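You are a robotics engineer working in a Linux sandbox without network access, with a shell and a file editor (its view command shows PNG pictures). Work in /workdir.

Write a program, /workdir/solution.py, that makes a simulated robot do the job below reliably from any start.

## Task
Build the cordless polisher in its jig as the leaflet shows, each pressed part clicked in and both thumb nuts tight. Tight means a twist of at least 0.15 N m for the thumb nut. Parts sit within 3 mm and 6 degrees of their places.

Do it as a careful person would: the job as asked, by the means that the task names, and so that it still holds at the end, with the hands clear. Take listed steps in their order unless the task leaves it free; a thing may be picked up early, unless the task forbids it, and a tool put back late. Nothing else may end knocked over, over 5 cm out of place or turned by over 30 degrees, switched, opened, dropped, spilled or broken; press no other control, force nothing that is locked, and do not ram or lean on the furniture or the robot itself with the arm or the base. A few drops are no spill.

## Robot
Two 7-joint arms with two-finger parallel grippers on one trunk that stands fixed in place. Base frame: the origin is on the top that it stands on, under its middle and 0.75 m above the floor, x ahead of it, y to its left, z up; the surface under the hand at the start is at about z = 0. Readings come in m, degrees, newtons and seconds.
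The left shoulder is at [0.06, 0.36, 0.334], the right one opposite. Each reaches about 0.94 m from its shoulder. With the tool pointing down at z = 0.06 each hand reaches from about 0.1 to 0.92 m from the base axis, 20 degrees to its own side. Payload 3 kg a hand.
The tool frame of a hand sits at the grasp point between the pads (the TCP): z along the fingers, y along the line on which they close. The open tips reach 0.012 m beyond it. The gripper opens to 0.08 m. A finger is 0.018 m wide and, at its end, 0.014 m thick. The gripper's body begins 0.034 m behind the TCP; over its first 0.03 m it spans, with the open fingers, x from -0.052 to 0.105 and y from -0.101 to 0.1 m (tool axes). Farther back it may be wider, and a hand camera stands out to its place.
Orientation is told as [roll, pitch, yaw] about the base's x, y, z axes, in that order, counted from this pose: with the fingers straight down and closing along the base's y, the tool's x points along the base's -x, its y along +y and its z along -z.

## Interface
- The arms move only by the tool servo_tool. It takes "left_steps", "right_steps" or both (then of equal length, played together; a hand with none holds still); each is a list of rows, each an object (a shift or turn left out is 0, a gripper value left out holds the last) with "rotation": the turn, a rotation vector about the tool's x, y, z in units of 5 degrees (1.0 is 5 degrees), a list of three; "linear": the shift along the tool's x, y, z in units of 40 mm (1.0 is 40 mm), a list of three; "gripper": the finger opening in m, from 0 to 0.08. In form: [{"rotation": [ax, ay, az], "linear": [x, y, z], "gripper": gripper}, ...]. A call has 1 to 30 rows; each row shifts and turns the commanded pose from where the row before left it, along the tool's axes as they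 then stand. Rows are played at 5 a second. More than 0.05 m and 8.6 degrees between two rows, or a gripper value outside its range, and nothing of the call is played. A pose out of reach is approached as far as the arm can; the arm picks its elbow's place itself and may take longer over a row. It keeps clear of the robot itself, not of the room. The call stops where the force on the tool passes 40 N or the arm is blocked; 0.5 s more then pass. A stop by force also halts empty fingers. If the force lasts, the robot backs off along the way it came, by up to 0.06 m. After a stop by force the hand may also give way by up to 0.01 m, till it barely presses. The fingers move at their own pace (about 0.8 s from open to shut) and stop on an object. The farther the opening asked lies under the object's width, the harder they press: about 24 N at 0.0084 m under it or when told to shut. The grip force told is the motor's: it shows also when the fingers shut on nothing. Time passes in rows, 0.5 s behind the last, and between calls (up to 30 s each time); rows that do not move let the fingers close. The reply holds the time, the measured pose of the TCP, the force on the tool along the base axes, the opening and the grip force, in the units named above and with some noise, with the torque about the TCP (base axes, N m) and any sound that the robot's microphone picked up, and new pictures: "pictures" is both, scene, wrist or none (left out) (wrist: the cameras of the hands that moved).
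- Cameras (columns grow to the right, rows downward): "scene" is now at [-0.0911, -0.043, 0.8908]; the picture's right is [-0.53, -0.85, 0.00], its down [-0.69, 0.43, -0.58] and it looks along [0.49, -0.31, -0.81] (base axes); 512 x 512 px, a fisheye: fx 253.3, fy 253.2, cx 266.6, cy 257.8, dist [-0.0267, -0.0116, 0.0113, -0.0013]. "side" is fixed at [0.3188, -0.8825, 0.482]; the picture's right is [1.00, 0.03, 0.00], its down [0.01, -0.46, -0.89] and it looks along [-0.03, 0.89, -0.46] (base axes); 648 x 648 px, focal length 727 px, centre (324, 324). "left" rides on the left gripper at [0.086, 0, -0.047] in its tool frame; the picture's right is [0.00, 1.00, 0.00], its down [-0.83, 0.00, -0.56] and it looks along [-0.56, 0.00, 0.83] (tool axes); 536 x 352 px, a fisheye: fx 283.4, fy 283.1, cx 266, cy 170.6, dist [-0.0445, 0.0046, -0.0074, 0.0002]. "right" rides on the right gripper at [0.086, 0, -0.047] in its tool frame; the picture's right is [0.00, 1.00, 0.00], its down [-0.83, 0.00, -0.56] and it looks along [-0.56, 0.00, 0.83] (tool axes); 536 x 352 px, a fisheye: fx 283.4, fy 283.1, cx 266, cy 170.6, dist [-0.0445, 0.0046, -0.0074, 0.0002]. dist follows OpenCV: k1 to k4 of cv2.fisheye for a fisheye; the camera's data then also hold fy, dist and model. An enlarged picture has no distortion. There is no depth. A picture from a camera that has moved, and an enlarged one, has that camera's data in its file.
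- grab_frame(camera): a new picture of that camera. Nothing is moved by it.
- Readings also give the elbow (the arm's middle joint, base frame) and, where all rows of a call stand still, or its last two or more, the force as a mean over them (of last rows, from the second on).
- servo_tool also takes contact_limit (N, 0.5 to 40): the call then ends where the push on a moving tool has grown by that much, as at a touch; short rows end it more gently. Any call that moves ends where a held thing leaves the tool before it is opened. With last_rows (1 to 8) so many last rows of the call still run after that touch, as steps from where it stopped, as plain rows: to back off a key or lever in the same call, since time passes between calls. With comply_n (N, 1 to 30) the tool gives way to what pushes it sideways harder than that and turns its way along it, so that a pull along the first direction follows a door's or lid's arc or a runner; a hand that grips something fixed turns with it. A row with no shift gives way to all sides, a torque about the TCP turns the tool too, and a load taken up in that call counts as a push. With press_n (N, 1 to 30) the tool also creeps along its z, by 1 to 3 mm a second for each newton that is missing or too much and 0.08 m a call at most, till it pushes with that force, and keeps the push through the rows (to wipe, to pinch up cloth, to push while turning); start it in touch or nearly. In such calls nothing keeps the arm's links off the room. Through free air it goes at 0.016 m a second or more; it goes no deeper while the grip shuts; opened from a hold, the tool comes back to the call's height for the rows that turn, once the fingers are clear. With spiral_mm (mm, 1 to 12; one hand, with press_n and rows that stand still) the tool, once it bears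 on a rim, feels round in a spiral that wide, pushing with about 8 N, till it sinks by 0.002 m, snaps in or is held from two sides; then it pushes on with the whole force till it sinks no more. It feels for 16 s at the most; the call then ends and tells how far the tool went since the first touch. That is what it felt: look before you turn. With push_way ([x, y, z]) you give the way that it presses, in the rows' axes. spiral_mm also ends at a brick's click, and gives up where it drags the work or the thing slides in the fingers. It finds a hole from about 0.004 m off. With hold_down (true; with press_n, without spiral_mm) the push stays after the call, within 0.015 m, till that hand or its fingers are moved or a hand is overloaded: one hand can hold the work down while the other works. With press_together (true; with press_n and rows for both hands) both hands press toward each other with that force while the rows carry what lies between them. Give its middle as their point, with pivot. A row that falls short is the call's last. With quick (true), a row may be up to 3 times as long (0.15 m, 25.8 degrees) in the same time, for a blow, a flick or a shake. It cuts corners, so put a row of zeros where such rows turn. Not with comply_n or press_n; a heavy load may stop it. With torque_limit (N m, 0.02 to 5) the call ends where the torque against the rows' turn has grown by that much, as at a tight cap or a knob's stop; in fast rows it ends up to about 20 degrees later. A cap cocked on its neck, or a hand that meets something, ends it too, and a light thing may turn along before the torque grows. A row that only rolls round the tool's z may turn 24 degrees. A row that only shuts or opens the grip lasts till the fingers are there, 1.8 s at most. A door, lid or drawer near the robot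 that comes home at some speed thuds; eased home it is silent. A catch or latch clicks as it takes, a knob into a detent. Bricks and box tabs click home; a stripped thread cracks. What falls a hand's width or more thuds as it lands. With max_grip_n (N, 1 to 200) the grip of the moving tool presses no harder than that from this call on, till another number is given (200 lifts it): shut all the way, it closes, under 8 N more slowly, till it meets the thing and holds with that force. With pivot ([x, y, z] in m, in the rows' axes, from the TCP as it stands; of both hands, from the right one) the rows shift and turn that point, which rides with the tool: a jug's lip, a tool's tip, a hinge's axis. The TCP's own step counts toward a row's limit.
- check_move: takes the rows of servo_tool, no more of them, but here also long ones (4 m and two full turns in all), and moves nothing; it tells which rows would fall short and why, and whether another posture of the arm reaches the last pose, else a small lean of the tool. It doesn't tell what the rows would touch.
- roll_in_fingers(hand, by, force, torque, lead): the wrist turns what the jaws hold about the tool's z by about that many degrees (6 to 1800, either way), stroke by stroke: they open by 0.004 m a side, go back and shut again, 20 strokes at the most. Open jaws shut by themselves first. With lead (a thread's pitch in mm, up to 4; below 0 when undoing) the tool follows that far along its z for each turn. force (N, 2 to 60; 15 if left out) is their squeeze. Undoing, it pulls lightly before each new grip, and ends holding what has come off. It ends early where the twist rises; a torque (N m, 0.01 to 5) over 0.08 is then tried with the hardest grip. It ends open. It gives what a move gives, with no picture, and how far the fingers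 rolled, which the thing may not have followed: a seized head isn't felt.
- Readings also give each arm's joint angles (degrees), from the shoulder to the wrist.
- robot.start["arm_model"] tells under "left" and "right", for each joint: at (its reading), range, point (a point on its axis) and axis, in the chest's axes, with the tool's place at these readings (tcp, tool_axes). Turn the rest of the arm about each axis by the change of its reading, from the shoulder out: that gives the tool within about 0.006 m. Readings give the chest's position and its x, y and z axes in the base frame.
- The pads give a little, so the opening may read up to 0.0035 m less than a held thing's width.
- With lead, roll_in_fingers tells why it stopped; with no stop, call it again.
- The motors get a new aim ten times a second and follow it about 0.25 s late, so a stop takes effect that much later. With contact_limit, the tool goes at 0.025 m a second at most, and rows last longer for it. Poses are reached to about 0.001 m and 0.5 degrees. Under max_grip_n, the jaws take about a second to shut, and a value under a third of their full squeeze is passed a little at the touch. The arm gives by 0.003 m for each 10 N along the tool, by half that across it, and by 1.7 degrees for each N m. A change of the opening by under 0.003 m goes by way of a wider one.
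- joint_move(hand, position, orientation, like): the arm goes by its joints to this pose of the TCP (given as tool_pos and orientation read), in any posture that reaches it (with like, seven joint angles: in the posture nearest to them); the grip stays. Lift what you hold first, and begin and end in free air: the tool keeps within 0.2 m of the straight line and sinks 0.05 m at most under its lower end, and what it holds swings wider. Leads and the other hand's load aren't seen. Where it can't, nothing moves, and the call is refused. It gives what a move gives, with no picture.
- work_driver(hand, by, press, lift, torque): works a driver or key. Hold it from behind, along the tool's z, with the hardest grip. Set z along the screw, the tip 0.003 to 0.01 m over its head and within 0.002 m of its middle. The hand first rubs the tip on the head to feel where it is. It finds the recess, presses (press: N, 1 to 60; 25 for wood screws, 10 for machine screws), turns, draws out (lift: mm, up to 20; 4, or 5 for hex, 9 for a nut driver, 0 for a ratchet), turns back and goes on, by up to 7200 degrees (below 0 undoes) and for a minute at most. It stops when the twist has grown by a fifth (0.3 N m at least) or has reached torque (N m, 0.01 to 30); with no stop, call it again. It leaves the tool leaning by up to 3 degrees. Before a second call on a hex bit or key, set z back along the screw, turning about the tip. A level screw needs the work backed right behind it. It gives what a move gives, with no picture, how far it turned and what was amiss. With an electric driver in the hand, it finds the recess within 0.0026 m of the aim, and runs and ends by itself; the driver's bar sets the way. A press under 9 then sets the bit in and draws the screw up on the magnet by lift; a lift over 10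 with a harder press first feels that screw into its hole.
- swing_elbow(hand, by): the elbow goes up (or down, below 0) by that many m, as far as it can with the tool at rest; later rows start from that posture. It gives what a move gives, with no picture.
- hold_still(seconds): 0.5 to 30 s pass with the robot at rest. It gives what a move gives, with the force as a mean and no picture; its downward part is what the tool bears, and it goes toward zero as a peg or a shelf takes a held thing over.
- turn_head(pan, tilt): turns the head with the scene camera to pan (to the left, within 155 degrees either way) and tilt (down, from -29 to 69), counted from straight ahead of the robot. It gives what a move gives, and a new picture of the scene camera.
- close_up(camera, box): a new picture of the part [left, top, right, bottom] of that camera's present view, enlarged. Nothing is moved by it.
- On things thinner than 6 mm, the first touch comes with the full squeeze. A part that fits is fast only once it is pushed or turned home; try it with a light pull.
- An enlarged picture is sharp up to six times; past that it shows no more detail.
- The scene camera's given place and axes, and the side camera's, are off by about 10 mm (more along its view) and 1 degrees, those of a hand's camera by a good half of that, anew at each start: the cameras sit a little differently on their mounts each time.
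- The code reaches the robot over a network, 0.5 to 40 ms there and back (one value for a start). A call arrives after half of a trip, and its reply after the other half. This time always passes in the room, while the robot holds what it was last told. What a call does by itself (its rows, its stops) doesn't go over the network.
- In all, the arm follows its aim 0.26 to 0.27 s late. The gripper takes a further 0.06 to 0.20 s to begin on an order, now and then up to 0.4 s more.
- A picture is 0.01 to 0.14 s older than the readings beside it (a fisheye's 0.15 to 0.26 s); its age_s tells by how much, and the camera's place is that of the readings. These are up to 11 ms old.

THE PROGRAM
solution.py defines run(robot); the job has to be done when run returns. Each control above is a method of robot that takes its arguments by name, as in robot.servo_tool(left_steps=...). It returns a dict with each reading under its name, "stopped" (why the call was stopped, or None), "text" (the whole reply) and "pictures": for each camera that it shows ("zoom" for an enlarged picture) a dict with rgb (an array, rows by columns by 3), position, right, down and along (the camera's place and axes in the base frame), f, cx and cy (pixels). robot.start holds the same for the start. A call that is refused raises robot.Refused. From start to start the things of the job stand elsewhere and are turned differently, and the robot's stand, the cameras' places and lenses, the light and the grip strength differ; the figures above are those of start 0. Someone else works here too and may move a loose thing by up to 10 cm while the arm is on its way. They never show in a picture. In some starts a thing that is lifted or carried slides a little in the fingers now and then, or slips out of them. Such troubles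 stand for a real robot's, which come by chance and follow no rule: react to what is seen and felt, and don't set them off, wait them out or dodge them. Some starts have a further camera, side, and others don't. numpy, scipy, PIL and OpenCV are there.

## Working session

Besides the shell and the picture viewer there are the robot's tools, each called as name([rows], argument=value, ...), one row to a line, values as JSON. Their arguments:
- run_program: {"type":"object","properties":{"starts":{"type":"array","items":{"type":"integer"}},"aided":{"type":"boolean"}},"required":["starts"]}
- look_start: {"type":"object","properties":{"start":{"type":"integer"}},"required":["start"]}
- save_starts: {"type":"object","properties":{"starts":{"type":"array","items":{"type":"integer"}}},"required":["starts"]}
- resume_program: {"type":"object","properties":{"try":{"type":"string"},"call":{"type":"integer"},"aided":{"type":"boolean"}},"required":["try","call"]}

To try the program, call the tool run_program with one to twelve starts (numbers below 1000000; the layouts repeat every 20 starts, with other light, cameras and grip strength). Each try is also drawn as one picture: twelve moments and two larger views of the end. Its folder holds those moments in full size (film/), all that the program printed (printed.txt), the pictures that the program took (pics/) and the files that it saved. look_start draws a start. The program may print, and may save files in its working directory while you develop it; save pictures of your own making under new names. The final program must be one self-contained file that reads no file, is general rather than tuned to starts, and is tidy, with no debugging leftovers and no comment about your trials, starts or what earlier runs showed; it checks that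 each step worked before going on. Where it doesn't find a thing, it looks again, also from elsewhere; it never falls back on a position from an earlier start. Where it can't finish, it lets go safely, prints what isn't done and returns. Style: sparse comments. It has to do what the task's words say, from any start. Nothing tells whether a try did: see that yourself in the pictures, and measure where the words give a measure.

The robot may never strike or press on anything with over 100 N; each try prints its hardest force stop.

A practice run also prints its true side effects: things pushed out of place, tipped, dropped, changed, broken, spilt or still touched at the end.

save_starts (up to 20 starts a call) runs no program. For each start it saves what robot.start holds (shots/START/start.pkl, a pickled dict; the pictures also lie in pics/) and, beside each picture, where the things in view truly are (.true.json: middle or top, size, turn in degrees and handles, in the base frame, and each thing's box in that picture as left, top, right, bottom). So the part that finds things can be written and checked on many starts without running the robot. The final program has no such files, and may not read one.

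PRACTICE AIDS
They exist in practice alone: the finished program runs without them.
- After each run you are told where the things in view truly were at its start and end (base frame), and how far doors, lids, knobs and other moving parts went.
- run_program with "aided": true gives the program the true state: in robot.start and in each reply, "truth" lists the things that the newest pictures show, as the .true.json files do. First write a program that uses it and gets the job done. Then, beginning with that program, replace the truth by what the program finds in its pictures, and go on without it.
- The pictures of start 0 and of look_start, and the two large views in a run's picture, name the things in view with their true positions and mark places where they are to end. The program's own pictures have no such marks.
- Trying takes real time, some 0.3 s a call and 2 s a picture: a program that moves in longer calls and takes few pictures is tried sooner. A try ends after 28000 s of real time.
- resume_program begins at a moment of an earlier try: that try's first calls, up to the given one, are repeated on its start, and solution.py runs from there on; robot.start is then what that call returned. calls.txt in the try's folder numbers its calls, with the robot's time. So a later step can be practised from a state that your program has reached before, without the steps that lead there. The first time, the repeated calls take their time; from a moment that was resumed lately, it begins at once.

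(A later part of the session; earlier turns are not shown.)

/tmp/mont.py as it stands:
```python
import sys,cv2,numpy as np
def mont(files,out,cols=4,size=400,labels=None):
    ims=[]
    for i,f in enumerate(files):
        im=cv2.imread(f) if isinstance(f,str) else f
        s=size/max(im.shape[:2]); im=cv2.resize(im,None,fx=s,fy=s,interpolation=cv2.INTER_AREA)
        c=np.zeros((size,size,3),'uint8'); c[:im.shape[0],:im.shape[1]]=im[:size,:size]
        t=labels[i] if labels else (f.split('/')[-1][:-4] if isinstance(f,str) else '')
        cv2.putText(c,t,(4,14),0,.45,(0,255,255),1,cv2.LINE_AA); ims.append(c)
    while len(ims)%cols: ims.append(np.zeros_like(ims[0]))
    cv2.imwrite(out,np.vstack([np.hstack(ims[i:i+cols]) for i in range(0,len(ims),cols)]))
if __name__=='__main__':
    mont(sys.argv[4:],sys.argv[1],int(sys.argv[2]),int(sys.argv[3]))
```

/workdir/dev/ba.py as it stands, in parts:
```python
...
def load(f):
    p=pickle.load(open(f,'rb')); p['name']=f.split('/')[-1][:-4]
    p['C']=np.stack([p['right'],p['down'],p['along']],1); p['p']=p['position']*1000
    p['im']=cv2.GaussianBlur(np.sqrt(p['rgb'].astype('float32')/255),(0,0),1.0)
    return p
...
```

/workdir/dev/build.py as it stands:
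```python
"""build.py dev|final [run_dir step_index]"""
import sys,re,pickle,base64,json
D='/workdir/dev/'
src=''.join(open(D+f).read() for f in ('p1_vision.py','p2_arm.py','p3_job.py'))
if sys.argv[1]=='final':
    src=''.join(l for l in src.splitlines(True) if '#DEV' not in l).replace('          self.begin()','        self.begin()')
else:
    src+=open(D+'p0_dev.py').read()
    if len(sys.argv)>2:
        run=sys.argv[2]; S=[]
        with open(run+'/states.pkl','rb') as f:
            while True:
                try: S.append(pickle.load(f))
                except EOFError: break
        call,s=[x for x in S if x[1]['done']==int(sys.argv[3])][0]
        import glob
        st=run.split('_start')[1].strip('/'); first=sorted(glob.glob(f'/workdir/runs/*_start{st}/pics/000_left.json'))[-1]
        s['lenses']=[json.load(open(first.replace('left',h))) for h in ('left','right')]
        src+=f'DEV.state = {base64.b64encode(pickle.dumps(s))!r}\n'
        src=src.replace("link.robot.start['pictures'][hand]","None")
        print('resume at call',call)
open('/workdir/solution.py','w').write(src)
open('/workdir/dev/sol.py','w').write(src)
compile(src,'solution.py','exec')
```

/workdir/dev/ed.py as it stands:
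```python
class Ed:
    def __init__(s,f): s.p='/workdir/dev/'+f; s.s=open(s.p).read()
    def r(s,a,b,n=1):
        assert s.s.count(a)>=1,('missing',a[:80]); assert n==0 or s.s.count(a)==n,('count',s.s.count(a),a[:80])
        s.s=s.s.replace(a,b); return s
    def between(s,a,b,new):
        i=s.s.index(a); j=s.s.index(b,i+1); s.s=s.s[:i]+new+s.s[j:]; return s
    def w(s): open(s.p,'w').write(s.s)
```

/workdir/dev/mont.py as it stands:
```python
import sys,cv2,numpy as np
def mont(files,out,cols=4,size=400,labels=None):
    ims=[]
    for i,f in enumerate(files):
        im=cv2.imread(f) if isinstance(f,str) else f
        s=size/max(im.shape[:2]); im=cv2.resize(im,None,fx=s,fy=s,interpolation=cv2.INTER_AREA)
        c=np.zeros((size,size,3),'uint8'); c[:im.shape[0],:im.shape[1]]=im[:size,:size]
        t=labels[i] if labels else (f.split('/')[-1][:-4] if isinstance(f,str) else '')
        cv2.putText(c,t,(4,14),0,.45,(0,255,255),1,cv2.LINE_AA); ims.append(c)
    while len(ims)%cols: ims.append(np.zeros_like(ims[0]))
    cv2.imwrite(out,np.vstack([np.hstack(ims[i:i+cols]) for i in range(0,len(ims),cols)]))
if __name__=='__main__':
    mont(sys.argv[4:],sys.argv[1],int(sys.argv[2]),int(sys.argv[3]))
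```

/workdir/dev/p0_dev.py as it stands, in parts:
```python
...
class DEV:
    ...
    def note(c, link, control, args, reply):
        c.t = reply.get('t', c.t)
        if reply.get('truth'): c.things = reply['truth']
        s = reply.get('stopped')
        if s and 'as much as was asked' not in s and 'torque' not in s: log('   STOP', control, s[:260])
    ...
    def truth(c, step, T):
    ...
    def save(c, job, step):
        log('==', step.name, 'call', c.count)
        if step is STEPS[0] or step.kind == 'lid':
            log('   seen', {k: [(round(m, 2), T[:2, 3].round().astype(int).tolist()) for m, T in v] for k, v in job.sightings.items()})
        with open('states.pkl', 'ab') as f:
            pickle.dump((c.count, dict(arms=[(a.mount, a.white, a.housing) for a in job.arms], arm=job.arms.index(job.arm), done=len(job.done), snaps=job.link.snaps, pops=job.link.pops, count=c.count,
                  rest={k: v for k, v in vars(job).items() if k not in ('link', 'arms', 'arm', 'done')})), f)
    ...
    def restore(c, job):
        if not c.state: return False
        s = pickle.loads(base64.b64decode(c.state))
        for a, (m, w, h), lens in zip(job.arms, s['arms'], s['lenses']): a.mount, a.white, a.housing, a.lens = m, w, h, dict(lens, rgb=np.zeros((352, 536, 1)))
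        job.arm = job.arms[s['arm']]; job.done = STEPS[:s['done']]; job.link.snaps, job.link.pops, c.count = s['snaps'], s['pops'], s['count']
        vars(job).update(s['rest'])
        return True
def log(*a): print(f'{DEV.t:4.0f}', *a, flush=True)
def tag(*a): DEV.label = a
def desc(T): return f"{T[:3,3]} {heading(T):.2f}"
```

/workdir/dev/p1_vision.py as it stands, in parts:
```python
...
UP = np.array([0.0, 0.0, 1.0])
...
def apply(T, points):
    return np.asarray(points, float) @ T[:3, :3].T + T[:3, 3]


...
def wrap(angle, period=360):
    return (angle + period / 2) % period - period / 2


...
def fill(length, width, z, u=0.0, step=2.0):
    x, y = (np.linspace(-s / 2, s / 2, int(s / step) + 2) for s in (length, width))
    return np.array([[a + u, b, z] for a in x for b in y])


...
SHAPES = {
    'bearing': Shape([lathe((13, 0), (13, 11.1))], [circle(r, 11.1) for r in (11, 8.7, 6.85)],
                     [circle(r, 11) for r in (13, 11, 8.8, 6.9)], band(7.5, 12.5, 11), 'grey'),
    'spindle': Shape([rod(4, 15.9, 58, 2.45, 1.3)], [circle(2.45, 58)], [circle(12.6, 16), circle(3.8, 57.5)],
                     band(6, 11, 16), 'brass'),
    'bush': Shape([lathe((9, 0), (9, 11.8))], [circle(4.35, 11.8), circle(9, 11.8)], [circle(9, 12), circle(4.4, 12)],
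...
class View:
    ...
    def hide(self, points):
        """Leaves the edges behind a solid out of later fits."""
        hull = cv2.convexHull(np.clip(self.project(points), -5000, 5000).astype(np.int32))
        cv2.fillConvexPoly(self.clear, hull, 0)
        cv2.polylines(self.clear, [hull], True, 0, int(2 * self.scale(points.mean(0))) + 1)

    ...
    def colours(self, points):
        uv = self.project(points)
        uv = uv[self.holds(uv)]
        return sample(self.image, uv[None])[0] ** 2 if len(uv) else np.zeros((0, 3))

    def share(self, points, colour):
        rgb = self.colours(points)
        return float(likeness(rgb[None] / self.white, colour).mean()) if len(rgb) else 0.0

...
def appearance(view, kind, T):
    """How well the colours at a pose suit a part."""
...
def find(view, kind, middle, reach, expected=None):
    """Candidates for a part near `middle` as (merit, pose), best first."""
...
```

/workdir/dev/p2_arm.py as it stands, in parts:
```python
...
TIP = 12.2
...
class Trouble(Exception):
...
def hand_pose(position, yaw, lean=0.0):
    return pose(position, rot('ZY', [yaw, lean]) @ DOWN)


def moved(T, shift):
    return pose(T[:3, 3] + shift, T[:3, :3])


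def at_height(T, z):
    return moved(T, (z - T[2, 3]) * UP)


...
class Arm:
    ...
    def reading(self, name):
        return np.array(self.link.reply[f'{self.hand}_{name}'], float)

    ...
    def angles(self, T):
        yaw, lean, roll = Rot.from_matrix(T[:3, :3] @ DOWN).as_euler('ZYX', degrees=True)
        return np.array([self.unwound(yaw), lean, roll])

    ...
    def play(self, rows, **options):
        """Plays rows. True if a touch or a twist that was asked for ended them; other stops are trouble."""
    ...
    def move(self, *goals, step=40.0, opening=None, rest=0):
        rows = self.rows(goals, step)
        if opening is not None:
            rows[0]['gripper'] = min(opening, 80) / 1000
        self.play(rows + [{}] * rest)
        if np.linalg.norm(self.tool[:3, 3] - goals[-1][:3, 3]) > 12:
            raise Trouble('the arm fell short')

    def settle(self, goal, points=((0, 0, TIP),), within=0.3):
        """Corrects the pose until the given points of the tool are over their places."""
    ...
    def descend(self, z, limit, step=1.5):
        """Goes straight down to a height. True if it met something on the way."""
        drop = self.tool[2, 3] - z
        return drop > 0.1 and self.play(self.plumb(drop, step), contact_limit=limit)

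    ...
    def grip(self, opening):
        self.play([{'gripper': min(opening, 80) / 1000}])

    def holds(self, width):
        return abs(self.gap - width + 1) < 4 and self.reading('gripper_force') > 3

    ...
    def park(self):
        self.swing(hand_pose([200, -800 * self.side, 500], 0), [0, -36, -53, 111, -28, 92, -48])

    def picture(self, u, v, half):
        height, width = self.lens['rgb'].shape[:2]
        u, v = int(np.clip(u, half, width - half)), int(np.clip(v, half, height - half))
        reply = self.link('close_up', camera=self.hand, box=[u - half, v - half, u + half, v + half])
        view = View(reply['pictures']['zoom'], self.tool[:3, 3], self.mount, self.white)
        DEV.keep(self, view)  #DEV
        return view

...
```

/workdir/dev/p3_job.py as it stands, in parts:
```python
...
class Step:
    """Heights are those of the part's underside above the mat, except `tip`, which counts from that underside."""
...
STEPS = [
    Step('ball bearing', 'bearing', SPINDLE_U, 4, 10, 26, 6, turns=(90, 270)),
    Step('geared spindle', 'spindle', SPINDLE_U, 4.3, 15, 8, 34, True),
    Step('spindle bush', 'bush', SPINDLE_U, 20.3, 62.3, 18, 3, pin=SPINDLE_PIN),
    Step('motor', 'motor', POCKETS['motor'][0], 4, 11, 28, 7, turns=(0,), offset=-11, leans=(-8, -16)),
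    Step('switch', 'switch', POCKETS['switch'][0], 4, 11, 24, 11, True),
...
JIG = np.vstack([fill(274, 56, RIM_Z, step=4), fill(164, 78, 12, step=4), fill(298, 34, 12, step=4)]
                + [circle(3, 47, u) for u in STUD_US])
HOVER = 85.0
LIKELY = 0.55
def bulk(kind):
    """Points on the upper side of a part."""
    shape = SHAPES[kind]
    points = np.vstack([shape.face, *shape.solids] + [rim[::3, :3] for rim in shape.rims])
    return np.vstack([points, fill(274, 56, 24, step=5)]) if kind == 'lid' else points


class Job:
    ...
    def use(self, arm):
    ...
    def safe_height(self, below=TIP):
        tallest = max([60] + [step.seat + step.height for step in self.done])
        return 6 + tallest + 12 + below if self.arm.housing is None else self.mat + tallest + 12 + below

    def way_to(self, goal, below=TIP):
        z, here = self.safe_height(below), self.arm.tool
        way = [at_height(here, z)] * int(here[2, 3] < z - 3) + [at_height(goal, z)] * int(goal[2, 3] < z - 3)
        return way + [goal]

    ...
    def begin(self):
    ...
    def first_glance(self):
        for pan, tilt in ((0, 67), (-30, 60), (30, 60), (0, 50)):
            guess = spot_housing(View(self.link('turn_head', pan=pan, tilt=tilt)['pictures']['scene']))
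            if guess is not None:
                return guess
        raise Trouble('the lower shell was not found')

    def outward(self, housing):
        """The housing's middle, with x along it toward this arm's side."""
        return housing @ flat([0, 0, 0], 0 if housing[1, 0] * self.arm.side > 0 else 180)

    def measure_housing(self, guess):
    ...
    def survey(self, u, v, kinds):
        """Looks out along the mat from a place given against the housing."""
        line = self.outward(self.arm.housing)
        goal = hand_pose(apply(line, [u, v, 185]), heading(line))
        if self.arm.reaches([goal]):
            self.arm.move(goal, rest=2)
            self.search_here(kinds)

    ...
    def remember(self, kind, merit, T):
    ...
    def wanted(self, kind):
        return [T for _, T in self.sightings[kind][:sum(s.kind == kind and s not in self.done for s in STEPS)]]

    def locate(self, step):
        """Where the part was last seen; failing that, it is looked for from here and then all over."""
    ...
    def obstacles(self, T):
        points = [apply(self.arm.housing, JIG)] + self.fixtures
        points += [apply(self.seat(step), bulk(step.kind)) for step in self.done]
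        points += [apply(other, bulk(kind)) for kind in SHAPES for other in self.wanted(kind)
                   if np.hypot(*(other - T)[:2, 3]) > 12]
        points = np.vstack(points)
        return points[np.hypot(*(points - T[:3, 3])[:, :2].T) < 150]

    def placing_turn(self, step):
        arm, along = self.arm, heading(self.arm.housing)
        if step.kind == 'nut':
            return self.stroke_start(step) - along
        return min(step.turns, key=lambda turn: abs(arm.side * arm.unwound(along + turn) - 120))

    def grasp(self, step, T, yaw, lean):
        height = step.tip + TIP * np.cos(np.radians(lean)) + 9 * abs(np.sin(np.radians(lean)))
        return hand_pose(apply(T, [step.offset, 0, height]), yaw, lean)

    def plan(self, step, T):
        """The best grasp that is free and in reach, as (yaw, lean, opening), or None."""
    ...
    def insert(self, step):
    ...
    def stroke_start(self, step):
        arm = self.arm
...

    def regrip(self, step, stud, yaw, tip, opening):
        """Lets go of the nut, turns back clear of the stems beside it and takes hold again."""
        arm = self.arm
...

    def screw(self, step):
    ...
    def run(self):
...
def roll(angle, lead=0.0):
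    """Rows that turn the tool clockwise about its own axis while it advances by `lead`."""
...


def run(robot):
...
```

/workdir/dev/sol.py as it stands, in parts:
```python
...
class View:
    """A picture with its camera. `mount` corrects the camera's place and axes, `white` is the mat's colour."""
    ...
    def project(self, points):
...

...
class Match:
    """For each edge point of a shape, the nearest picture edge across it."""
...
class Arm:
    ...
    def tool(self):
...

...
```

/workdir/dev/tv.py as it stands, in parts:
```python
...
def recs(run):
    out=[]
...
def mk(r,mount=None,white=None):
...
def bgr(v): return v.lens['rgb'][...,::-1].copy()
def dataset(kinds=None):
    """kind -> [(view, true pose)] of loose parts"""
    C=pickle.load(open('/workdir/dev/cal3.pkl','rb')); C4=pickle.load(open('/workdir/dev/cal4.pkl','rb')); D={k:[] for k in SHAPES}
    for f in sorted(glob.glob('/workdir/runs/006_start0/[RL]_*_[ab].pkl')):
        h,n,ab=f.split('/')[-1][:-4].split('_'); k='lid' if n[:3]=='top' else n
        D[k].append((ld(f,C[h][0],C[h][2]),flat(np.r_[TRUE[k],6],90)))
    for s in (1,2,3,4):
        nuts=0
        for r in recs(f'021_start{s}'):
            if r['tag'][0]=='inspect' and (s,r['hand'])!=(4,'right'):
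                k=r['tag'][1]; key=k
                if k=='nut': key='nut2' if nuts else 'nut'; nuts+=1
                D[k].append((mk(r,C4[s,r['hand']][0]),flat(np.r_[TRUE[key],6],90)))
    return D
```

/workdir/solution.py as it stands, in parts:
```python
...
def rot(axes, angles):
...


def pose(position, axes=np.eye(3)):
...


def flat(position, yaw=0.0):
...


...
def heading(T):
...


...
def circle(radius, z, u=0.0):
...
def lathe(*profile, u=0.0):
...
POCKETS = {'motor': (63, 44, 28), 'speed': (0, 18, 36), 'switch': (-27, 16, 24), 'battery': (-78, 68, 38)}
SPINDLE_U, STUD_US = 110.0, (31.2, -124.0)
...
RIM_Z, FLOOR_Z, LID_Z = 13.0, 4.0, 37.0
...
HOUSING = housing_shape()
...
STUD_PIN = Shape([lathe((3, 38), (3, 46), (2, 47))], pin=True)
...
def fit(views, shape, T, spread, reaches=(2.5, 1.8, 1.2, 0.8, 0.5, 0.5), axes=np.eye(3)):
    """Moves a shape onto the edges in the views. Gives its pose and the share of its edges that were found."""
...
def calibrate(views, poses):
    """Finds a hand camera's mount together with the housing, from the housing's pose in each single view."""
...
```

```bash
cd /workdir; cat > /tmp/t10.py <<'E'
import sys; sys.path.insert(0,'/workdir/dev')
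from tv import *
import cProfile,pstats
C4=pickle.load(open('dev/cal4.pkl','rb')); s=1
r=[r for r in recs(f'021_start{s}') if r['tag'][0]=='survey'][4]
v=mk(r,C4[s,r['hand']][0]); origin,ahead=v.camera[:3,3],-v.tool[:3,0]*[1,1,0]; mid=origin*[1,1,0]+ahead*.55*origin[2]+6*UP
def go():
    for k in SHAPES:
        t=time.time(); find(v,k,mid,.7*origin[2]); print(k,round(time.time()-t,2),end='; ')
cProfile.run('go()','/tmp/prof'); pstats.Stats('/tmp/prof').sort_stats('tottime').print_stats(8)
D=dataset()
for k in ('spindle','motor','nut','wheel','button'):
    for v,T in D[k]:
        rgb=v.colours(apply(T,SHAPES[k].face))/v.white; print(k,np.median(cv2.cvtColor(rgb[None].astype('f4'),cv2.COLOR_RGB2HSV)[0],0),round(appearance(v,k,T),2),end=' ')
        if k=='motor': rgb=v.colours(apply(T,fill(30,12,22,4)))/v.white; print(np.median(cv2.cvtColor(rgb[None].astype('f4'),cv2.COLOR_RGB2HSV)[0],0),end='')
        print()
cv2.imwrite('/tmp/a.png',cv2.resize(bgr(mk(r)),None,fx=1.5,fy=1.5))
E
python /tmp/t10.py | cut -c1-170
```

```text
bearing 0.38; spindle 0.47; bush 0.34; motor 2.85; switch 2.64; speed 2.9; battery 3.71; lid 0.7; nut 0.26; button 0.21; wheel 0.23; ring 0.3; plate 0.19; pad 0.15; Mon D

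         284554 function calls (284546 primitive calls) in 15.335 seconds

   Ordered by: internal time
   List reduced from 227 to 8 due to restriction <8>

   ncalls  tottime  percall  cumtime  percall filename:lineno(function)
      527   11.133    0.021   11.133    0.021 {filter2D}
     7475    0.601    0.000    0.601    0.000 {method 'reduce' of 'numpy.ufunc' objects}
       14    0.536    0.038   13.694    0.978 /workdir/dev/p1_vision.py:369(scan)
     4524    0.423    0.000    0.908    0.000 /workdir/dev/p1_vision.py:232(project)
     4524    0.285    0.000    0.484    0.000 /workdir/dev/p1_vision.py:204(to_pixels)
     1604    0.221    0.000    0.221    0.000 {remap}
      357    0.154    0.000    0.788    0.002 /workdir/dev/p1_vision.py:270(__init__)


spindle [45.62  0.54  1.7 ] 1.0 
spindle [41.23  0.71  1.36] 1.0 
spindle [51.32  0.17  1.48] 0.63 
spindle [54.2   0.39  1.68] 1.0 
spindle [54.59  0.32  1.62] 1.0 
motor [283.01   0.04   0.36] 1.0 [220.85   0.15   2.09]
motor [265.43   0.05   0.49] 1.0 [261.37   0.04   1.35]
motor [272.86   0.04   0.27] 1.0 [275.14   0.03   1.  ]
motor [258.08   0.05   0.31] 1.0 [281.29   0.03   1.1 ]
motor [258.95   0.05   0.29] 1.0 [288.29   0.03   1.02]
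nut [40.29  0.79  0.89] 1.0 
nut [38.67  0.74  0.92] 1.0 
nut [39.53  0.8   0.71] 1.0 
nut [39.62  0.79  0.76] 1.0 
nut [40.14  0.78  0.81] 1.0 
nut [40.2   0.79  0.8 ] 1.0 
wheel [47.75  0.68  1.73] 1.0 
wheel [47.41  0.79  1.61] 1.0 
wheel [44.69  0.59  1.47] 1.0 
wheel [45.18  0.68  1.33] 1.0 
button [359.13   0.53   1.43] 1.0 
button [1.11 0.72 1.25] 1.0 
button [358.8    0.58   1.12] 1.0 
button [359.08   0.57   1.21] 1.0 
```

View /tmp/a.png

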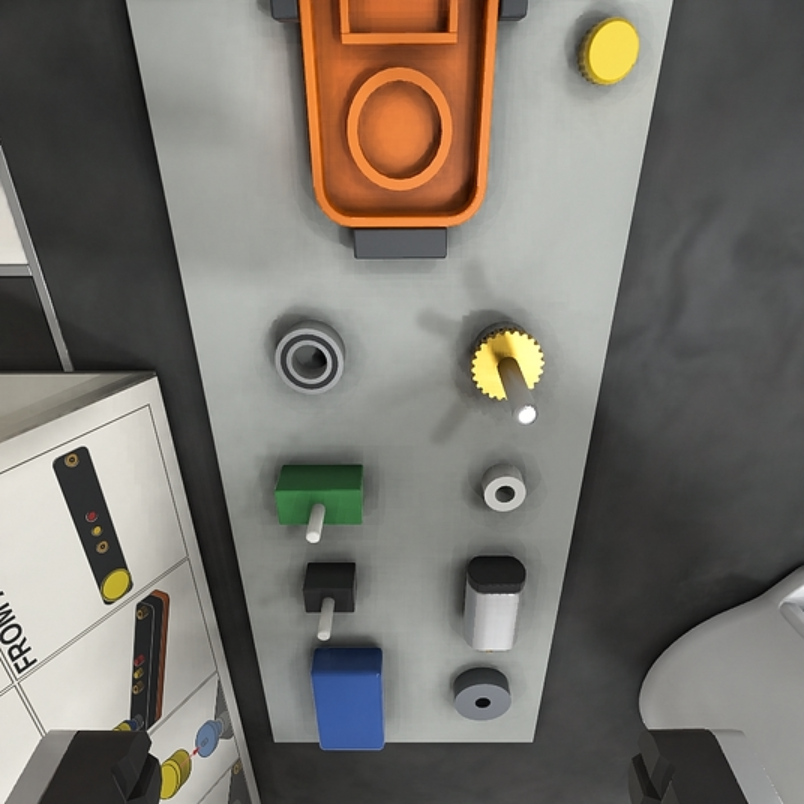

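```bash
cd /workdir; cat > /tmp/e.py <<'E'
import sys; sys.path.insert(0,'/workdir/dev')
from ed import Ed
e=Ed('p1_vision.py')
e.r("density = 1.5 if radius < 20 or reach < 50 else 1.0","density = 1.5 if reach < 50 or radius < 20 and not shape.period else 0.8")
e.r("min(10, 150 / radius / density)) if shape.period else [0.0]","min(10, 120 / radius / density)) if shape.period else [0.0]")
e.r("'brass': (40, 14)","'brass': (43, 15)")
e.r('''        return np.clip((saturation - 0.12) / 0.25, 0, 1) * np.clip(2 - abs(wrap(hue - middle)) / spread * 1.3, 0, 1)
''','''        glare = np.clip((value - 1.25) / 0.15, 0, 1) * (saturation < 0.3)
        tinted = np.clip((saturation - 0.12) / 0.25, 0, 1) * np.clip(2 - abs(wrap(hue - middle)) / spread * 1.3, 0, 1)
        return np.maximum(tinted, 0.45 * glare * (colour == 'brass'))
''')
e.r('''        suit *= 1 - 0.5 * view.share(apply(T, fill(30, 12, 22, 4)), 'black')
''','''        top = apply(T, fill(30, 12, 22, 4))
        suit *= view.share(top, 'grey') - 0.5 * view.share(top, 'black')
''')
e.w()
E
python /tmp/e.py; python /tmp/t9.py
```

```text
bearing 0.97(-0.1,-0.2)/0.12 0.95(-0.2,-0.1)/0.29 0.99(-0.1,0.1)/0.10 1.00(-0.4,0.2)/0.09 0.99(0.3,0.2)/0.10
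spindle 0.98(0.0,-0.1)/0.40 0.91(-0.1,0.2)/0.59 0.90(0.0,-0.0)/0.45 0.87(-0.2,0.1)/0.41 0.90(0.2,-0.0)/0.40
bush 0.94(0.1,-0.2)/0.20 0.32(12.1,3.8)/0.32 0.98(-0.2,-0.2)/0.14 0.98(0.0,-0.1)/0.18 0.99(0.2,0.2)/0.31
motor 0.82(0.4,-0.2)/0.42 0.79(0.1,-0.1)/0.40 0.81(0.2,0.1)/0.62 0.81(0.3,0.2)/0.38 0.79(0.4,-0.0)/0.42
switch 0.75(0.4,-0.3)/0.35 0.91(-0.0,-0.4)/0.38 0.97(0.1,0.0)/0.33 0.97(0.2,0.5)/0.37
speed 0.97(0.1,-0.5)/0.35 0.97(0.3,-0.0)/0.38 0.94(0.1,0.5)/0.42 0.94(0.6,0.0)/0.38
battery 0.83(0.0,-0.2)/0.32 0.98(0.4,-0.5)/0.56 1.00(0.2,-0.1)/0.83 1.00(0.5,0.2)/0.58
lid 0.90(-0.0,0.0)/0.18 0.98(0.3,-0.0) 0.80(0.0,-0.0)/0.64 0.99(0.2,0.0) 0.77(-0.1,-0.1)/0.15 0.70(-0.0,-0.3)/0.60 0.83(0.3,-0.4) 0.85(0.3,-0.2) 0.84(0.2,0.2)
nut 0.97(-0.1,-0.0)/0.41 0.97(0.2,-0.3)/0.42 0.95(0.2,-0.4)/0.39 0.94(0.3,-0.2)/0.35 0.94(0.9,-0.3)/0.37 0.97(0.4,0.0)/0.34
button 0.98(0.1,-0.0)/0.16 0.97(0.1,-0.4)/0.36 1.00(0.3,0.1)/0.33 1.00(0.2,0.0)/0.28
wheel 0.97(0.2,-0.2) 1.00(0.3,0.0)/0.28 0.99(0.1,-0.1)/0.65 0.97(-0.2,-0.2)
ring 0.94(0.3,-0.2)/0.22 0.99(0.1,-0.1)/0.23
plate 0.98(0.1,-0.3)/0.14 0.94(0.3,-0.2)/0.38
pad 0.95(0.5,-0.2)/0.25 0.91(0.3,-0.2)/0.19
per view 10.631253163019815
bearing 0.83 0.95 0.82 0.95 0.83 0.95 0.84 0.93 | FALSE 0.56@438,85 0.46@229,212
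spindle 0.89 0.75 0.87 0.77 0.88 0.73 0.85 0.70 | FALSE 0.55@372,-333 0.51@374,-330 0.51@373,-329 0.47@372,-330 0.47@372,-329
bush 0.85 0.94 0.84 0.86 0.94 0.80 0.82 0.94 0.82 0.85 0.92 0.82 | FALSE 0.49@307,155
motor 0.74 0.75 0.70 0.78 0.67 0.66 0.68 0.74 | FALSE 0.50@337,374
switch 0.94 0.97 0.94 0.95 0.95 0.96 0.92 0.89 | FALSE 0.54@298,244 0.52@298,238 0.51@365,-284 0.48@268,-173 0.45@446,-404
speed 0.91 0.91 0.94 0.96 0.90 0.91 0.91 0.94 0.99 0.94 0.91 0.93 | FALSE 0.47@306,197 0.46@306,197 0.46@298,205
battery 0.89 0.78 0.86 0.77 0.83 0.73 0.89 0.94 | FALSE 0.53@302,312 0.48@303,318 0.47@303,313
lid 0.95 0.91 0.86 0.88 0.85 0.75 0.86 0.85 0.84 0.75 0.87 0.77 | FALSE
nut 0.97 0.96 0.97 0.96 0.64 0.95 0.94 0.93 0.92 0.72 1.00 1.00 1.00 0.94 0.81 0.92 0.91 0.86 0.84 0.64 | FALSE 0.65@229,149 0.65@228,149 0.57@395,-337 0.56@234,148 0.54@232,160
button 0.82 0.78 0.84 0.85 0.91 0.70 0.88 0.55 | FALSE
wheel 0.97 0.89 0.95 0.88 0.99 0.61 0.96 0.79 | FALSE 0.72@227,-268 0.70@227,-213 0.69@228,153 0.68@237,153 0.67@442,358
ring 0.98 0.95 0.97 0.92 0.99 0.96 0.96 0.96 | FALSE 0.56@307,146 0.53@307,147 0.51@306,149 0.48@305,148 0.48@305,148
plate 0.88 0.78 0.83 0.79 0.91 0.79 0.83 0.85 | FALSE 0.52@231,-333 0.48@231,-333
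pad 0.97 0.94 0.97 0.92 0.97 0.95 0.97 0.93 | FALSE
```

```bash
cd /workdir; cp dev/p3_job.py /tmp/p3_old.py; cat > /tmp/e.py <<'E'
import sys; sys.path.insert(0,'/workdir/dev')
from ed import Ed
e=Ed('p2_arm.py')
e.r("    return float(np.min(gaps))","    return float(np.min(gaps, initial=100))")
e.r('"""The robot, its latest readings and the clicks that it has heard."""','"""The robot, its latest readings and what it has heard."""')
e.r("        self.snaps = self.pops = 0\n","        self.sounds = set()\n")
e.r('''                self.snaps += line.count('snap')
                self.pops += line.count('pop')
                log('   ***', line)  #DEV
        DEV.note(self, control, arguments, reply)  #DEV
        return reply
''','''                self.sounds.update(sound for sound in ('snap', 'pop') if sound in line)
        DEV.note(self, control, arguments, reply)  #DEV
        return reply

    def heard(self, sound):
        """Whether a sound has come since this was last asked. A part snaps home and pops loose."""
        came = sound in self.sounds
        self.sounds.discard(sound)
        return came
''')
e.r("self.mount, self.white, self.housing = np.zeros(6), None, None","self.mount, self.white = np.zeros(6), None")
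e.r("('left the', 'slipped', 'blocked')","('left the', 'slipped', 'blocked', 'its limit')")
e.r('''    def look_around(self):''','''    def look_between_fingers(self):
        return self.picture(self.lens['cx'], np.inf, 115)

    def look_around(self):''')
e.w()

e=Ed('p3_job.py')
e.r("self.arm.housing","self.housing",0).r("arm.housing","self.housing",0)
e.r("        self.arm = None\n","        self.arm = self.housing = None\n")
e.r("self.held = self.home = None","self.held = self.held_look = self.home = None")
e.r("LIKELY = 0.55","LIKELY, SURE = 0.58, 0.85")
e.r('''STEM_PIN),
    Step('speed wheel', 'wheel', POCKETS['speed'][0], 38,''','''STEM_PIN),
    Step('speed wheel', 'wheel', POCKETS['speed'][0], 38.7,''')
e.r("Step('power button', 'button', POCKETS['switch'][0], 38,","Step('power button', 'button', POCKETS['switch'][0], 38.2,")
e.between("    def begin(self):","    def first_glance",'''    def begin(self):
        for arm in self.arms:
            arm.rise(420)
        self.arms[1].park()
        guess = self.first_glance()
        for arm in self.arms:
            self.use(arm)
            self.measure_housing(guess if self.housing is None else self.housing)
            for u in (70, 190, 300):
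                self.survey(u, 0, [kind for kind in SHAPES if not self.sure_of(kind)])

''')
e.between('''            if len(views) >= 4:''','''    def survey(''','''            if len(views) >= 4:
                arm.mount, housing, supports = calibrate(views, poses, None if self.housing is None else self.mat)
                log('CAL', arm.hand, arm.mount, desc(housing), np.array(supports))  #DEV
                if min(supports) > 0.5:
                    break
                del views[np.argmin(supports)], poses[np.argmin(supports)]
        else:
            raise Trouble(f'the {arm.hand} camera could not measure the lower shell')
        if self.housing is None:
            arm.mount, housing, _ = calibrate(views, poses, self.feel_mat(housing))
            log('CAL', arm.hand, arm.mount, desc(housing), np.array(_))  #DEV
        self.housing = housing
        beside = np.vstack([fill(200, 6, 0, step=4) + [0, v, 0] for v in (-50, 50)])
        arm.white = np.median(np.vstack([view.colours(apply(housing, beside)) for view in views]), 0)

    def feel_mat(self, housing):
        """The mat's height, from a touch on the floor of the battery pocket."""
        arm, floor = self.arm, apply(housing, [POCKETS['battery'][0], 0, FLOOR_Z + TIP])
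        goal = hand_pose(floor + 8 * UP, heading(self.outward(housing)))
        arm.move(*self.way_to(goal), step=25, opening=0)
        touched = arm.descend(floor[2] - 4, 4, 1)
        off = arm.tool[2, 3] - floor[2]
        log('   floor', touched, '%.2f' % (housing[2, 3] + off), arm.reading('force'))  #DEV
        arm.rise(self.safe_height())
        arm.grip(80)
        return housing[2, 3] + off * (touched and abs(off) < 2.5)

    def measure_studs(self):
        """Sets the housing's pose by its two studs."""
        found = []
        for u in STUD_US:
            foot = self.housing @ flat([u, 0, 0])
            goal = hand_pose(foot[:3, 3] + (45 + HOVER) * UP, heading(self.outward(self.housing)))
            self.arm.move(*self.way_to(goal), rest=2)
            found.append(self.find_pin(STUD_PIN, foot, 42))
        if all(T is not None for T in found):
            first, second = (T[:3, 3] for T in found)
            way = (first - second) / np.linalg.norm(first - second)
            self.housing = flat((first + second - sum(STUD_US) * way) / 2, np.degrees(np.arctan2(way[1], way[0])))
            log('   studs', desc(self.housing), '%.1f' % np.linalg.norm(first - second))  #DEV

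    def find_pin(self, shape, foot, height):
        tag('pin', shape, foot)  #DEV
        T, support = fit([self.arm.look(foot[:3, 3] + height * UP, 25)], shape, foot, [2, 2, 0, 0, 0, 0])
        log('   pin', round(support, 2), (T - foot)[:2, 3], T[:2, 3])  #DEV
        return T if support > 0.55 else None

''')
e.r("tag('pin', shape, foot)","tag('pin', height, foot)")
e.between("    def remember(self","    def wanted(",'''    def remember(self, kind, merit, T):
        """Each spot is taken for the part that it looks most like."""
        taken = [self.seat(step) for step in self.done] + self.fixtures
        taken += [other for known in self.sightings.values() for better, other in known if better >= merit]
        if merit >= LIKELY and not any(near(T, other) for other in taken):
            self.forget(T)
            self.sightings[kind] = sorted(self.sightings[kind] + [(merit, T)], key=lambda known: -known[0])

    def forget(self, T):
        for known in self.sightings.values():
            known[:] = [(merit, other) for merit, other in known if not near(T, other)]

    def sure_of(self, kind):
        return sum(merit > SURE for merit, _ in self.sightings[kind]) >= sum(step.kind == kind for step in STEPS)

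''')
e.r('''class Job:''','''def near(a, b):
    return np.hypot(*(a - b)[:2, 3]) < 12


class Job:''')
e.between("    def inspect(self","    # -------------------------------------------------------- picking up",'''    def look_at(self, step, T):
        radius = min(np.hypot(*bulk(step.kind)[:, :2].T).max(), 60)
        return self.arm.look(T[:3, 3] + step.height / 2 * UP, radius + step.height / 3 + 12)

    def inspect(self, step, T):
        """A close look at a loose part. Gives its pose, or None if it is not there, and the view."""
        tag('inspect', step.kind, T)  #DEV
        view = self.look_at(step, T)
        found = find(view, step.kind, T[:3, 3], 15, T)
        log('   inspect', [(round(float(m), 2), desc(T)) for m, T in found[:1]], np.array([m for m, T in found[1:3]]))  #DEV
        self.forget(T)
        if not found or found[0][0] < LIKELY:
            return None, view
        self.forget(found[0][1])
        self.sightings[step.kind].insert(0, (1.0, found[0][1]))
        return found[0][1], view

    def pinpoint(self, step, T, first):
        """A second look from lower down tells whether the part is still there and how high it stands."""
        tag('second', step.kind, T)  #DEV
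        shape, views = SHAPES[step.kind], [first, self.look_at(step, T)]
        ray = T[:3, 3] + step.height * UP - first.camera[:3, 3]
        turn = 3 * bool(shape.period)
        fits = [fit(views, shape, moved(T, ray * rise / ray[2]), [3, 3, 3, 0, 0, turn]) for rise in (0, -6, 6)]
        free = T = max(fits, key=lambda f: f[1])[0]
        if abs(T[2, 3] - self.mat) < 2.5:
            T = fit(views, shape, at_height(T, self.mat), [2, 2, 0, 0, 0, turn])[0]
        support = fit(views[1:], shape, T, [0.5, 0.5, 0, 0, 0, 0], (0.8, 0.5))[1]
        log('   second', round(support, 2), desc(T), 'free z %.1f' % free[2, 3], DEV.truth(step, T))  #DEV
        return T if support > 0.45 else None

''')
e.between("    def obstacles(self","    def placing_turn",'''    def obstacles(self, T):
        points = [apply(self.housing, JIG)] + [apply(holder, circle(12, 10)) for holder in self.fixtures]
        points += [apply(self.seat(step), bulk(step.kind)) for step in self.done]
        points += [apply(other, bulk(kind)) for kind in SHAPES for other in self.wanted(kind) if not near(other, T)]
        points = np.vstack(points)
        return points[np.hypot(*(points - T[:3, 3])[:, :2].T) < 150]

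''')
e.between("    def approach(self","    # -------------------------------------------------------- thumb nuts",'''    def arms_for(self, T):
        return sorted(self.arms, key=lambda arm: -np.linalg.norm(T[:2, 3] - arm.foot) - 150 * (arm is self.arm))

    def approach(self, step):
        """Brings the open fingers over the part. Gives the part's pose, the grasp and the opening."""
        clear = (min(step.height - step.tip, 14) + 3) * UP
        for _ in range(8):
            T = self.locate(step)
            for arm in self.arms_for(T):
                self.use(arm)
                choice = self.plan(step, T)
                if choice:
                    break
            else:
                log('   no grasp', desc(T))  #DEV
                self.forget(T)
                continue
            yaw, lean, opening = choice
            turn = yaw - heading(T)
            arm.move(*self.way_to(moved(self.grasp(step, T, yaw, lean), HOVER * UP)), opening=opening, rest=2)
            seen, view = self.inspect(step, T)
            if seen is None or not alike(step.kind, seen, T):
                continue
            seen = aligned(step.kind, seen, T)
            arm.move(moved(self.grasp(step, seen, heading(seen) + turn, lean), clear), step=25, rest=1)
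            T = self.pinpoint(step, seen, view)
            if T is None:
                self.forget(seen)
                continue
            tool = self.grasp(step, T, heading(T) + turn, lean)
            arm.settle(moved(tool, clear), within=0.6)
            return T, tool, opening
        raise Trouble(f'no way was found to take the {step.name}')

    def pick(self, step):
        T, tool, opening = self.approach(step)
        arm = self.arm
        if arm.descend(tool[2, 3], 5, 4) and arm.tool[2, 3] > tool[2, 3] + 2:
            raise Trouble(f'the fingers met something on their way to the {step.name}')
        arm.grip(0)
        log('   grip', (arm.tool - tool)[:3, 3], 'gap %.1f' % arm.gap, arm.reading('gripper_force'))  #DEV
        self.forget(T)
        if not arm.holds(step.width):
            raise Trouble(f'the fingers did not close on the {step.name}')
        T = flat(T[:3, 3], arm.angles(arm.tool)[0] - self.placing_turn(step))
        self.held, self.home = np.linalg.inv(arm.tool) @ T, T
        self.held[1, 3] = 0
        self.held_look = self.see_held(step, self.held)[0]
        if step.kind == 'spindle':
            self.fixtures.append(T)
        arm.rise(self.safe_height(tool[2, 3] - T[2, 3]), gently=15)

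    # -------------------------------------------------------- putting in

    def see_held(self, step, expected):
        """The pose of the part in the hand as the hand's camera sees it, and how well it fits."""
        tag('hold', step.kind, expected)  #DEV
        view, fits = self.arm.look_between_fingers(), []
        for x, z, pitch in [(0, 0, 0)] + list(product((0, -4, 4), (0, 4, 8), (0, -12, 12)))[1:]:
            guess = view.tool @ pose([x, 0, z], rot('y', pitch)) @ expected
            fits.append(fit([view], SHAPES[step.kind], guess, [2, 0.3, 2, 0.3, 4, 0.5], axes=view.tool[:3, :3]))
            if fits[0][1] > 0.75:
                break
        T, support = max(fits, key=lambda f: f[1])
        D = np.linalg.inv(view.tool) @ T  #DEV
        log('   hold', len(fits), round(support, 2), (D - expected)[:3, 3], Rot.from_matrix(D[:3, :3] @ expected[:3, :3].T).as_rotvec(degrees=True), DEV.truth(step, view.tool @ self.held))  #DEV
        return np.linalg.inv(view.tool) @ T, support

    def check_hold(self, step):
        """Makes sure that the part is still between the fingers, and follows it if it has slid."""
        if not self.arm.holds(step.width):
            raise Trouble(f'the {step.name} is no longer held properly')
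        look, support = self.see_held(step, self.held_look)
        slide = look @ np.linalg.inv(self.held_look)
        shift = np.linalg.norm((look - self.held_look)[:3, 3])
        tilt = np.degrees(Rot.from_matrix(slide[:3, :3]).magnitude())
        if support < 0.5:
            raise Trouble(f'the {step.name} is not seen in the hand')
        if shift > 1.5 or tilt > 3:
            log('   SLID %.1f %.1f' % (shift, tilt))  #DEV
            self.held, self.held_look = slide @ self.held, look

    def aim(self, step):
        """Looks where exactly the part has to go."""
        arm, seat = self.arm, self.seat(step)
        if step.pin:
            T = self.find_pin(step.pin, at_height(seat, self.mat), step.entry - 5)
            return seat if T is None else at_height(T, seat[2, 3])
        if step.kind != 'lid':
            tag('seat', step.kind, self.housing)  #DEV
            view = arm.look(seat[:3, 3], 55)
            for T, kind in [(self.seat(done), done.kind) for done in self.done] + [(arm.tool @ self.held, step.kind)]:
                for solid in SHAPES[kind].solids + [lathe((12.5, 4), (12.5, 16))] * (kind == 'spindle'):
                    view.hide(apply(T, solid))
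            T, support = fit([view], HOUSING, self.housing, [1, 1, 0, 0, 0, 0.1], (1.5, 1.2, 0.8, 0.5, 0.5))
            log('   housing', round(support, 2), desc(T))  #DEV
            if support > 0.4:
                self.housing = T
        return self.seat(step)

    def insert(self, step):
        """Puts the held part in as far as the fingers can take it. Gives how high it then stands over its seat."""
        arm, below = self.arm, np.linalg.norm(self.held[:3, 3])
        hover = max(self.mat + step.entry + HOVER, self.safe_height(below))
        arm.move(*self.way_to(at_height(self.seat(step) @ np.linalg.inv(self.held), hover), below), rest=2)
        self.check_hold(step)
        goal = self.aim(step) @ np.linalg.inv(self.held)

        def level(height):
            return goal[2, 3] + height - step.seat

        def height():
            return arm.tool[2, 3] - level(0)
        above = at_height(goal, level(step.entry + 3.5))
        arm.move(above, step=25)
        arm.settle(above, apply(self.held, [[u, 0, 0] for u in ((110, -124) if step.kind == 'lid' else (0,))]))
        self.link.heard('snap')
        lowest = max(step.seat - 2.5, RIM_Z + 0.8 - step.tip)
        inside = max(step.entry - 4, lowest)
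        arm.descend(level(inside), 4)
        log('   entry %.1f' % (height() - step.entry), arm.reading('force'))  #DEV
        if height() > inside + 1.5:
            arm.feel_for_hole()
            log('   SPIRAL %.1f' % (height() - step.entry), (arm.tool - goal)[:2, 3])  #DEV
        if height() > step.entry - 2:
            raise Trouble(f'the {step.name} did not go in')
        for tries_left in () if step.kind == 'nut' else (2, 1, 0):
            arm.descend(level(max(step.seat + 4, lowest)), 6, 3)
            arm.descend(level(lowest), 8)
            log('   seat %.1f' % (height() - step.seat), arm.reading('force'), (arm.tool - goal)[:2, 3])  #DEV
            if height() < step.seat + 5:
                break
            if not tries_left:
                raise Trouble(f'the {step.name} stuck on its way in')
            arm.feel_for_hole()
            log('   SPIRAL %.1f' % (height() - step.seat), (arm.tool - goal)[:2, 3])  #DEV
        return height() - step.seat

    def release(self, step):
        self.held = None
        self.arm.grip(step.width + 9)
        self.arm.rise(self.mat + step.seat + step.height + TIP + 12, gently=10)

    def tamp(self, step, limits=(8, 14, 22)):
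        """Presses a part home with the fingertips. Gives how high it then stands over its seat."""
        arm, top = self.arm, apply(self.seat(step), [70 * (step.kind == 'lid'), 0, step.height + TIP])
        opening = 11 if step.kind in ('bush', 'ring') else 0
        along = heading(self.housing)
        goal = hand_pose(top + 12 * UP, along + 90 * round((arm.angles(arm.tool)[0] - along) / 90))
        if near(arm.tool, goal) and arm.tool[2, 3] < goal[2, 3] + 10:
            arm.move(goal, opening=opening, rest=3)
        else:
            arm.move(*self.way_to(goal), opening=opening)
        arm.settle(goal, within=0.8)
        for limit in limits:
            arm.descend(top[2] - 6, limit)
            proud = arm.tool[2, 3] - top[2]
            log('   tamp', step.kind, limit, '%.1f' % proud, arm.reading('force'))  #DEV
            if proud < 0.8:
                break
        arm.rise(goal[2, 3])
        return proud

    def looks_placed(self, step):
        arm, seat = self.arm, self.seat(step)
        goal = moved(arm.tool, seat[:3, 3] + (step.height + HOVER) * UP - arm.tool[:3, 3])
        arm.move(*self.way_to(goal), opening=50, rest=2)
        tag('placed', step.kind, seat)  #DEV
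        view, shape = self.look_at(step, seat), SHAPES[step.kind]
        T, support = fit([view], shape, seat, [1, 1, 0, 0, 0, 0.5 * bool(shape.period)])
        log('   placed', round(support, 2), (T - seat)[:2, 3], '%.2f' % wrap(heading(T) - heading(seat)), 'app %.2f' % appearance(view, step.kind, T), DEV.truth(step, seat))  #DEV
        return support * appearance(view, step.kind, T) > 0.5 and np.linalg.norm((T - seat)[:3, 3]) < 2.8

''')
e.between("    def screw(self","def roll(angle",'''    def screw(self, step):
        arm, stud, start = self.arm, (self.arm.tool @ self.held)[:2, 3], self.stroke_start(step)
        arm.play([{}] * 4, press_n=4, comply_n=2)
        self.held = None
        for torque in (0.22, 0.22, 0.18):
            for stroke in range(10):
                if stroke:
                    self.regrip(step, stud, start, 42, step.width - 5)
                stopped = arm.play(roll(280, 0.8 if stroke else 1.2), torque_limit=0.1)
                log('   stroke', stroke, stopped, arm.tool[:3, 3], round(arm.angles(arm.tool)[0]), 'gap %.1f' % arm.gap, arm.reading('gripper_force'))  #DEV
                if stopped:
                    break
            self.regrip(step, stud, heading(self.outward(self.housing)) + 30, 39.5, 0)
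            reply = self.link('roll_in_fingers', hand=arm.hand, by=120, force=24, torque=torque, lead=1.0)
            log('   roll', [l for l in reply['text'].splitlines() if 'rolled' in l or 'stopped' in l])  #DEV
            if 'rose to the torque' in reply['text']:
                return
            self.regrip(step, stud, start, 42, step.width - 5)
        raise Trouble(f'the {step.name} did not get tight')

    # -------------------------------------------------------- the steps

    def secure(self, always=False):
        """Presses every stack of clicked parts again for as long as one of them is heard to pop loose."""
        stacks = [[step for step in self.done if step.u == u and step.clicks] for u in (SPINDLE_U, 0, -27)]
        for _ in range(4):
            if not self.link.heard('pop') and not always:
                return
            always = False
            for stack in filter(None, stacks):
                if self.tamp(stack[-1], (10, 20)) > 2.5:
                    raise Trouble(f'the {stack[-1].name} stands too high')
        raise Trouble('a pressed part keeps coming loose')

    def build(self, step):
        if step.kind == 'lid':
            self.use(self.arms_for(self.locate(step))[0])
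            self.measure_studs()
        self.pick(step)
        proud = self.insert(step)
        if step.kind == 'nut':
            self.screw(step)
        self.release(step)
        self.done.append(step)
        if proud > 1.2 or step.clicks and not self.link.heard('snap') or not self.looks_placed(step):
            proud = self.tamp(step)
            if abs(proud) > 2:
                self.done.pop()
                self.remember(step.kind, 1.0, moved(self.seat(step), max(proud, 0) * UP))
                raise Trouble(f'the {step.name} is not in its place')
        self.secure(always=step is STEPS[-1])

    def recover(self, step):
        """Frees the hand: a part that it still holds goes back to where it came from."""
        arm = self.arm
        if self.held is not None and arm.gap > 3 and arm.reading('gripper_force') > 3:
            below, back = np.linalg.norm(self.held[:3, 3]) + 10, self.home @ np.linalg.inv(self.held)
            arm.rise(self.safe_height(below), gently=20)
            arm.move(*self.way_to(moved(back, 20 * UP), below))
            arm.settle(moved(back, 20 * UP))
            arm.descend(back[2, 3] - 3, 4, 3)
            self.sightings[step.kind].insert(0, (1.0, self.home))
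        self.held = None
        arm.grip(max(arm.gap + 6, step.width + 9))
        arm.rise(self.safe_height(), gently=20)

    def run(self):
        if not DEV.restore(self):  #DEV
          self.begin()
        for step in STEPS:
            if step in self.done: continue  #DEV
            DEV.save(self, step)  #DEV
            for tries_left in (3, 2, 1, 0):
                try:
                    self.build(step)
                    break
                except Trouble as trouble:
                    print(f'{step.name}: {trouble}')
                    log('TROUBLE', trouble)  #DEV
                    self.recover(step)
                    if not tries_left or step in self.done:
                        raise


''')
e.r('''def near(a, b):''','''def aligned(kind, T, like):
    """The same pose of a part, counted with the heading nearest to that of `like`."""
    period = SHAPES[kind].period
    return flat(T[:3, 3], heading(like) + (wrap(heading(T) - heading(like), period) if period else 0))


def alike(kind, a, b):
    return np.linalg.norm((a - b)[:3, 3]) < 4 and abs(wrap(heading(aligned(kind, a, b)) - heading(b))) < 5


def near(a, b):''')
e.w()
Ed('p2_arm.py').r('''    def rise(self''','''    def feel_for_hole(self):
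        self.play([{}] * 5, press_n=6, spiral_mm=3)

    def rise(self''').w()
e=Ed('p0_dev.py')
e.r('''        s = reply.get('stopped')
''','''        s = reply.get('stopped')
        for line in reply['text'].splitlines():
            if line.startswith('heard'): log('   ***', line, 'call', c.count)
''')
e.r("'torque' not in s:","'torque' not in s and 'bears again' not in s:")
e.r("housing=arm.housing, ","").r("(a.mount, a.white, a.housing) for a","(a.mount, a.white) for a").r("snaps=job.link.snaps, pops=job.link.pops, ","")
e.r("(m, w, h), lens in zip(job.arms, s['arms'], s['lenses']): a.mount, a.white, a.housing, a.lens = m, w, h, dict","(m, w), lens in zip(job.arms, s['arms'], s['lenses']): a.mount, a.white, a.lens = m, w, dict")
e.r("job.link.snaps, job.link.pops, c.count = s['snaps'], s['pops'], s['count']","c.count = s['count']")
e.r("def log(*a): print(f'{DEV.t:4.0f}', *a, flush=True)","def log(*a):\n    with open('log.txt', 'a') as f: print(f'{DEV.t:4.0f}', *a, file=f)")
e.r("(round(m, 2), T[:2, 3]","(round(float(m), 2), T[:2, 3]")
e.w()
E
python /tmp/e.py && python dev/build.py dev && python -m pyflakes solution.py 2>&1 | head; grep -n "forget(" dev/p3_job.py; tail -22 dev/p3_job.py
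```

```text
python3.13: No module named pyflakes
222:            self.forget(T)
225:    def forget(self, T):
259:        self.forget(T)
262:        self.forget(found[0][1])
339:                self.forget(T)
351:                self.forget(seen)
365:        self.forget(T)
                    print(f'{step.name}: {trouble}')
                    log('TROUBLE', trouble)  #DEV
                    self.recover(step)
                    if not tries_left or step in self.done:
                        raise


def roll(angle, lead=0.0):
    """Rows that turn the tool clockwise about its own axis while it advances by `lead`."""
    count = int(np.ceil(abs(angle) / 23.9))
    return [{'rotation': [0, 0, angle / count / 5], 'linear': [0, 0, lead / count / 40]} for _ in range(count)]


def run(robot):
    job = Job(robot)
    try:
        job.run()
    except Trouble as trouble:
        print('Stopped:', trouble)
        print('Not done:', ', '.join(step.name for step in STEPS if step not in job.done))
    if job.arm:
        job.arm.rise(250)
```

```bash
cd /tmp; cat > /tmp/t11.py <<'E'
import sys; sys.path.insert(0,'/workdir/dev')
from tv import *
import sol
from sol import STEPS,HOUSING,SHAPES,View,Match,fit
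C4=pickle.load(open('/workdir/dev/cal4.pkl','rb')); ims=[]
for s in (1,3):
    for r in recs(f'021_start{s}'):
        if r['tag'][0]=='seat':
            v=View(dict(r['lens'],rgb=cv2.imdecode(r['jpg'],1)),r['tcp'],C4[s,r['hand']][0],r['white']); H=C4[s,r['hand']][1]
            i=[x.kind for x in STEPS].index(r['tag'][1])
            a,qa=fit([v],HOUSING,H,[1,1,0,0,0,.1],(1.5,1.2,.8,.5,.5))
            for d in STEPS[:i]:
                for solid in SHAPES[d.kind].solids+[lathe((12.5,4),(12.5,16))]*(d.kind=='spindle'): v.hide(apply(H@flat([d.u,0,d.seat]),solid))
            b,qb=fit([v],HOUSING,H,[1,1,0,0,0,.1],(1.5,1.2,.8,.5,.5))
            print(s,r['tag'][1],desc(a),round(qa,2),desc(b),round(qb,2))
            if s==1 and i in(1,3,5,6):
                im=bgr(v); im[v.clear<.5]//=2; m=Match(v,HOUSING,b,.5)
                for u,w in zip(v.project(apply(b,m.points)),m.support(b)): cv2.circle(im,(int(u[0]),int(u[1])),2,(0,255,0) if w>.5 else (255,0,255),-1)
                ims.append(im)
mont(ims,'/tmp/a.png',2,600,['']*4)
E
python /tmp/t11.py
```

```text
1 bearing [271.78 -30.01   6.  ] 89.93 0.9 [271.78 -30.01   6.  ] 89.93 0.9
1 spindle [271.28 -29.96   6.  ] 89.97 0.75 [271.27 -29.95   6.  ] 89.96 0.81
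1 motor [271.23 -29.43   6.  ] 89.97 0.68 [271.22 -29.43   6.  ] 89.97 0.77
1 switch [271.31 -29.43   6.  ] 89.92 0.8 [271.31 -29.42   6.  ] 89.92 0.84
1 speed [271.94 -30.39   6.  ] 90.01 0.67 [271.95 -30.37   6.  ] 90.00 0.8
1 battery [272.01 -30.61   6.  ] 90.09 0.3 [272.   -30.61   6.  ] 90.10 0.37
3 bearing [272.   -30.12   6.  ] 90.02 0.97 [272.   -30.12   6.  ] 90.02 0.97
3 spindle [272.57 -30.22   6.  ] 90.10 0.75 [272.56 -30.23   6.  ] 90.09 0.81
3 motor [271.81 -30.07   6.  ] 90.29 0.74 [271.82 -30.06   6.  ] 90.29 0.83
3 switch [271.74 -29.65   6.  ] 90.27 0.87 [271.74 -29.66   6.  ] 90.27 0.87
3 speed [271.56 -29.62   6.  ] 90.08 0.69 [271.56 -29.61   6.  ] 90.07 0.8
3 battery [272.27 -30.01   6.  ] 90.29 0.35 [272.28 -30.01   6.  ] 90.28 0.43
```

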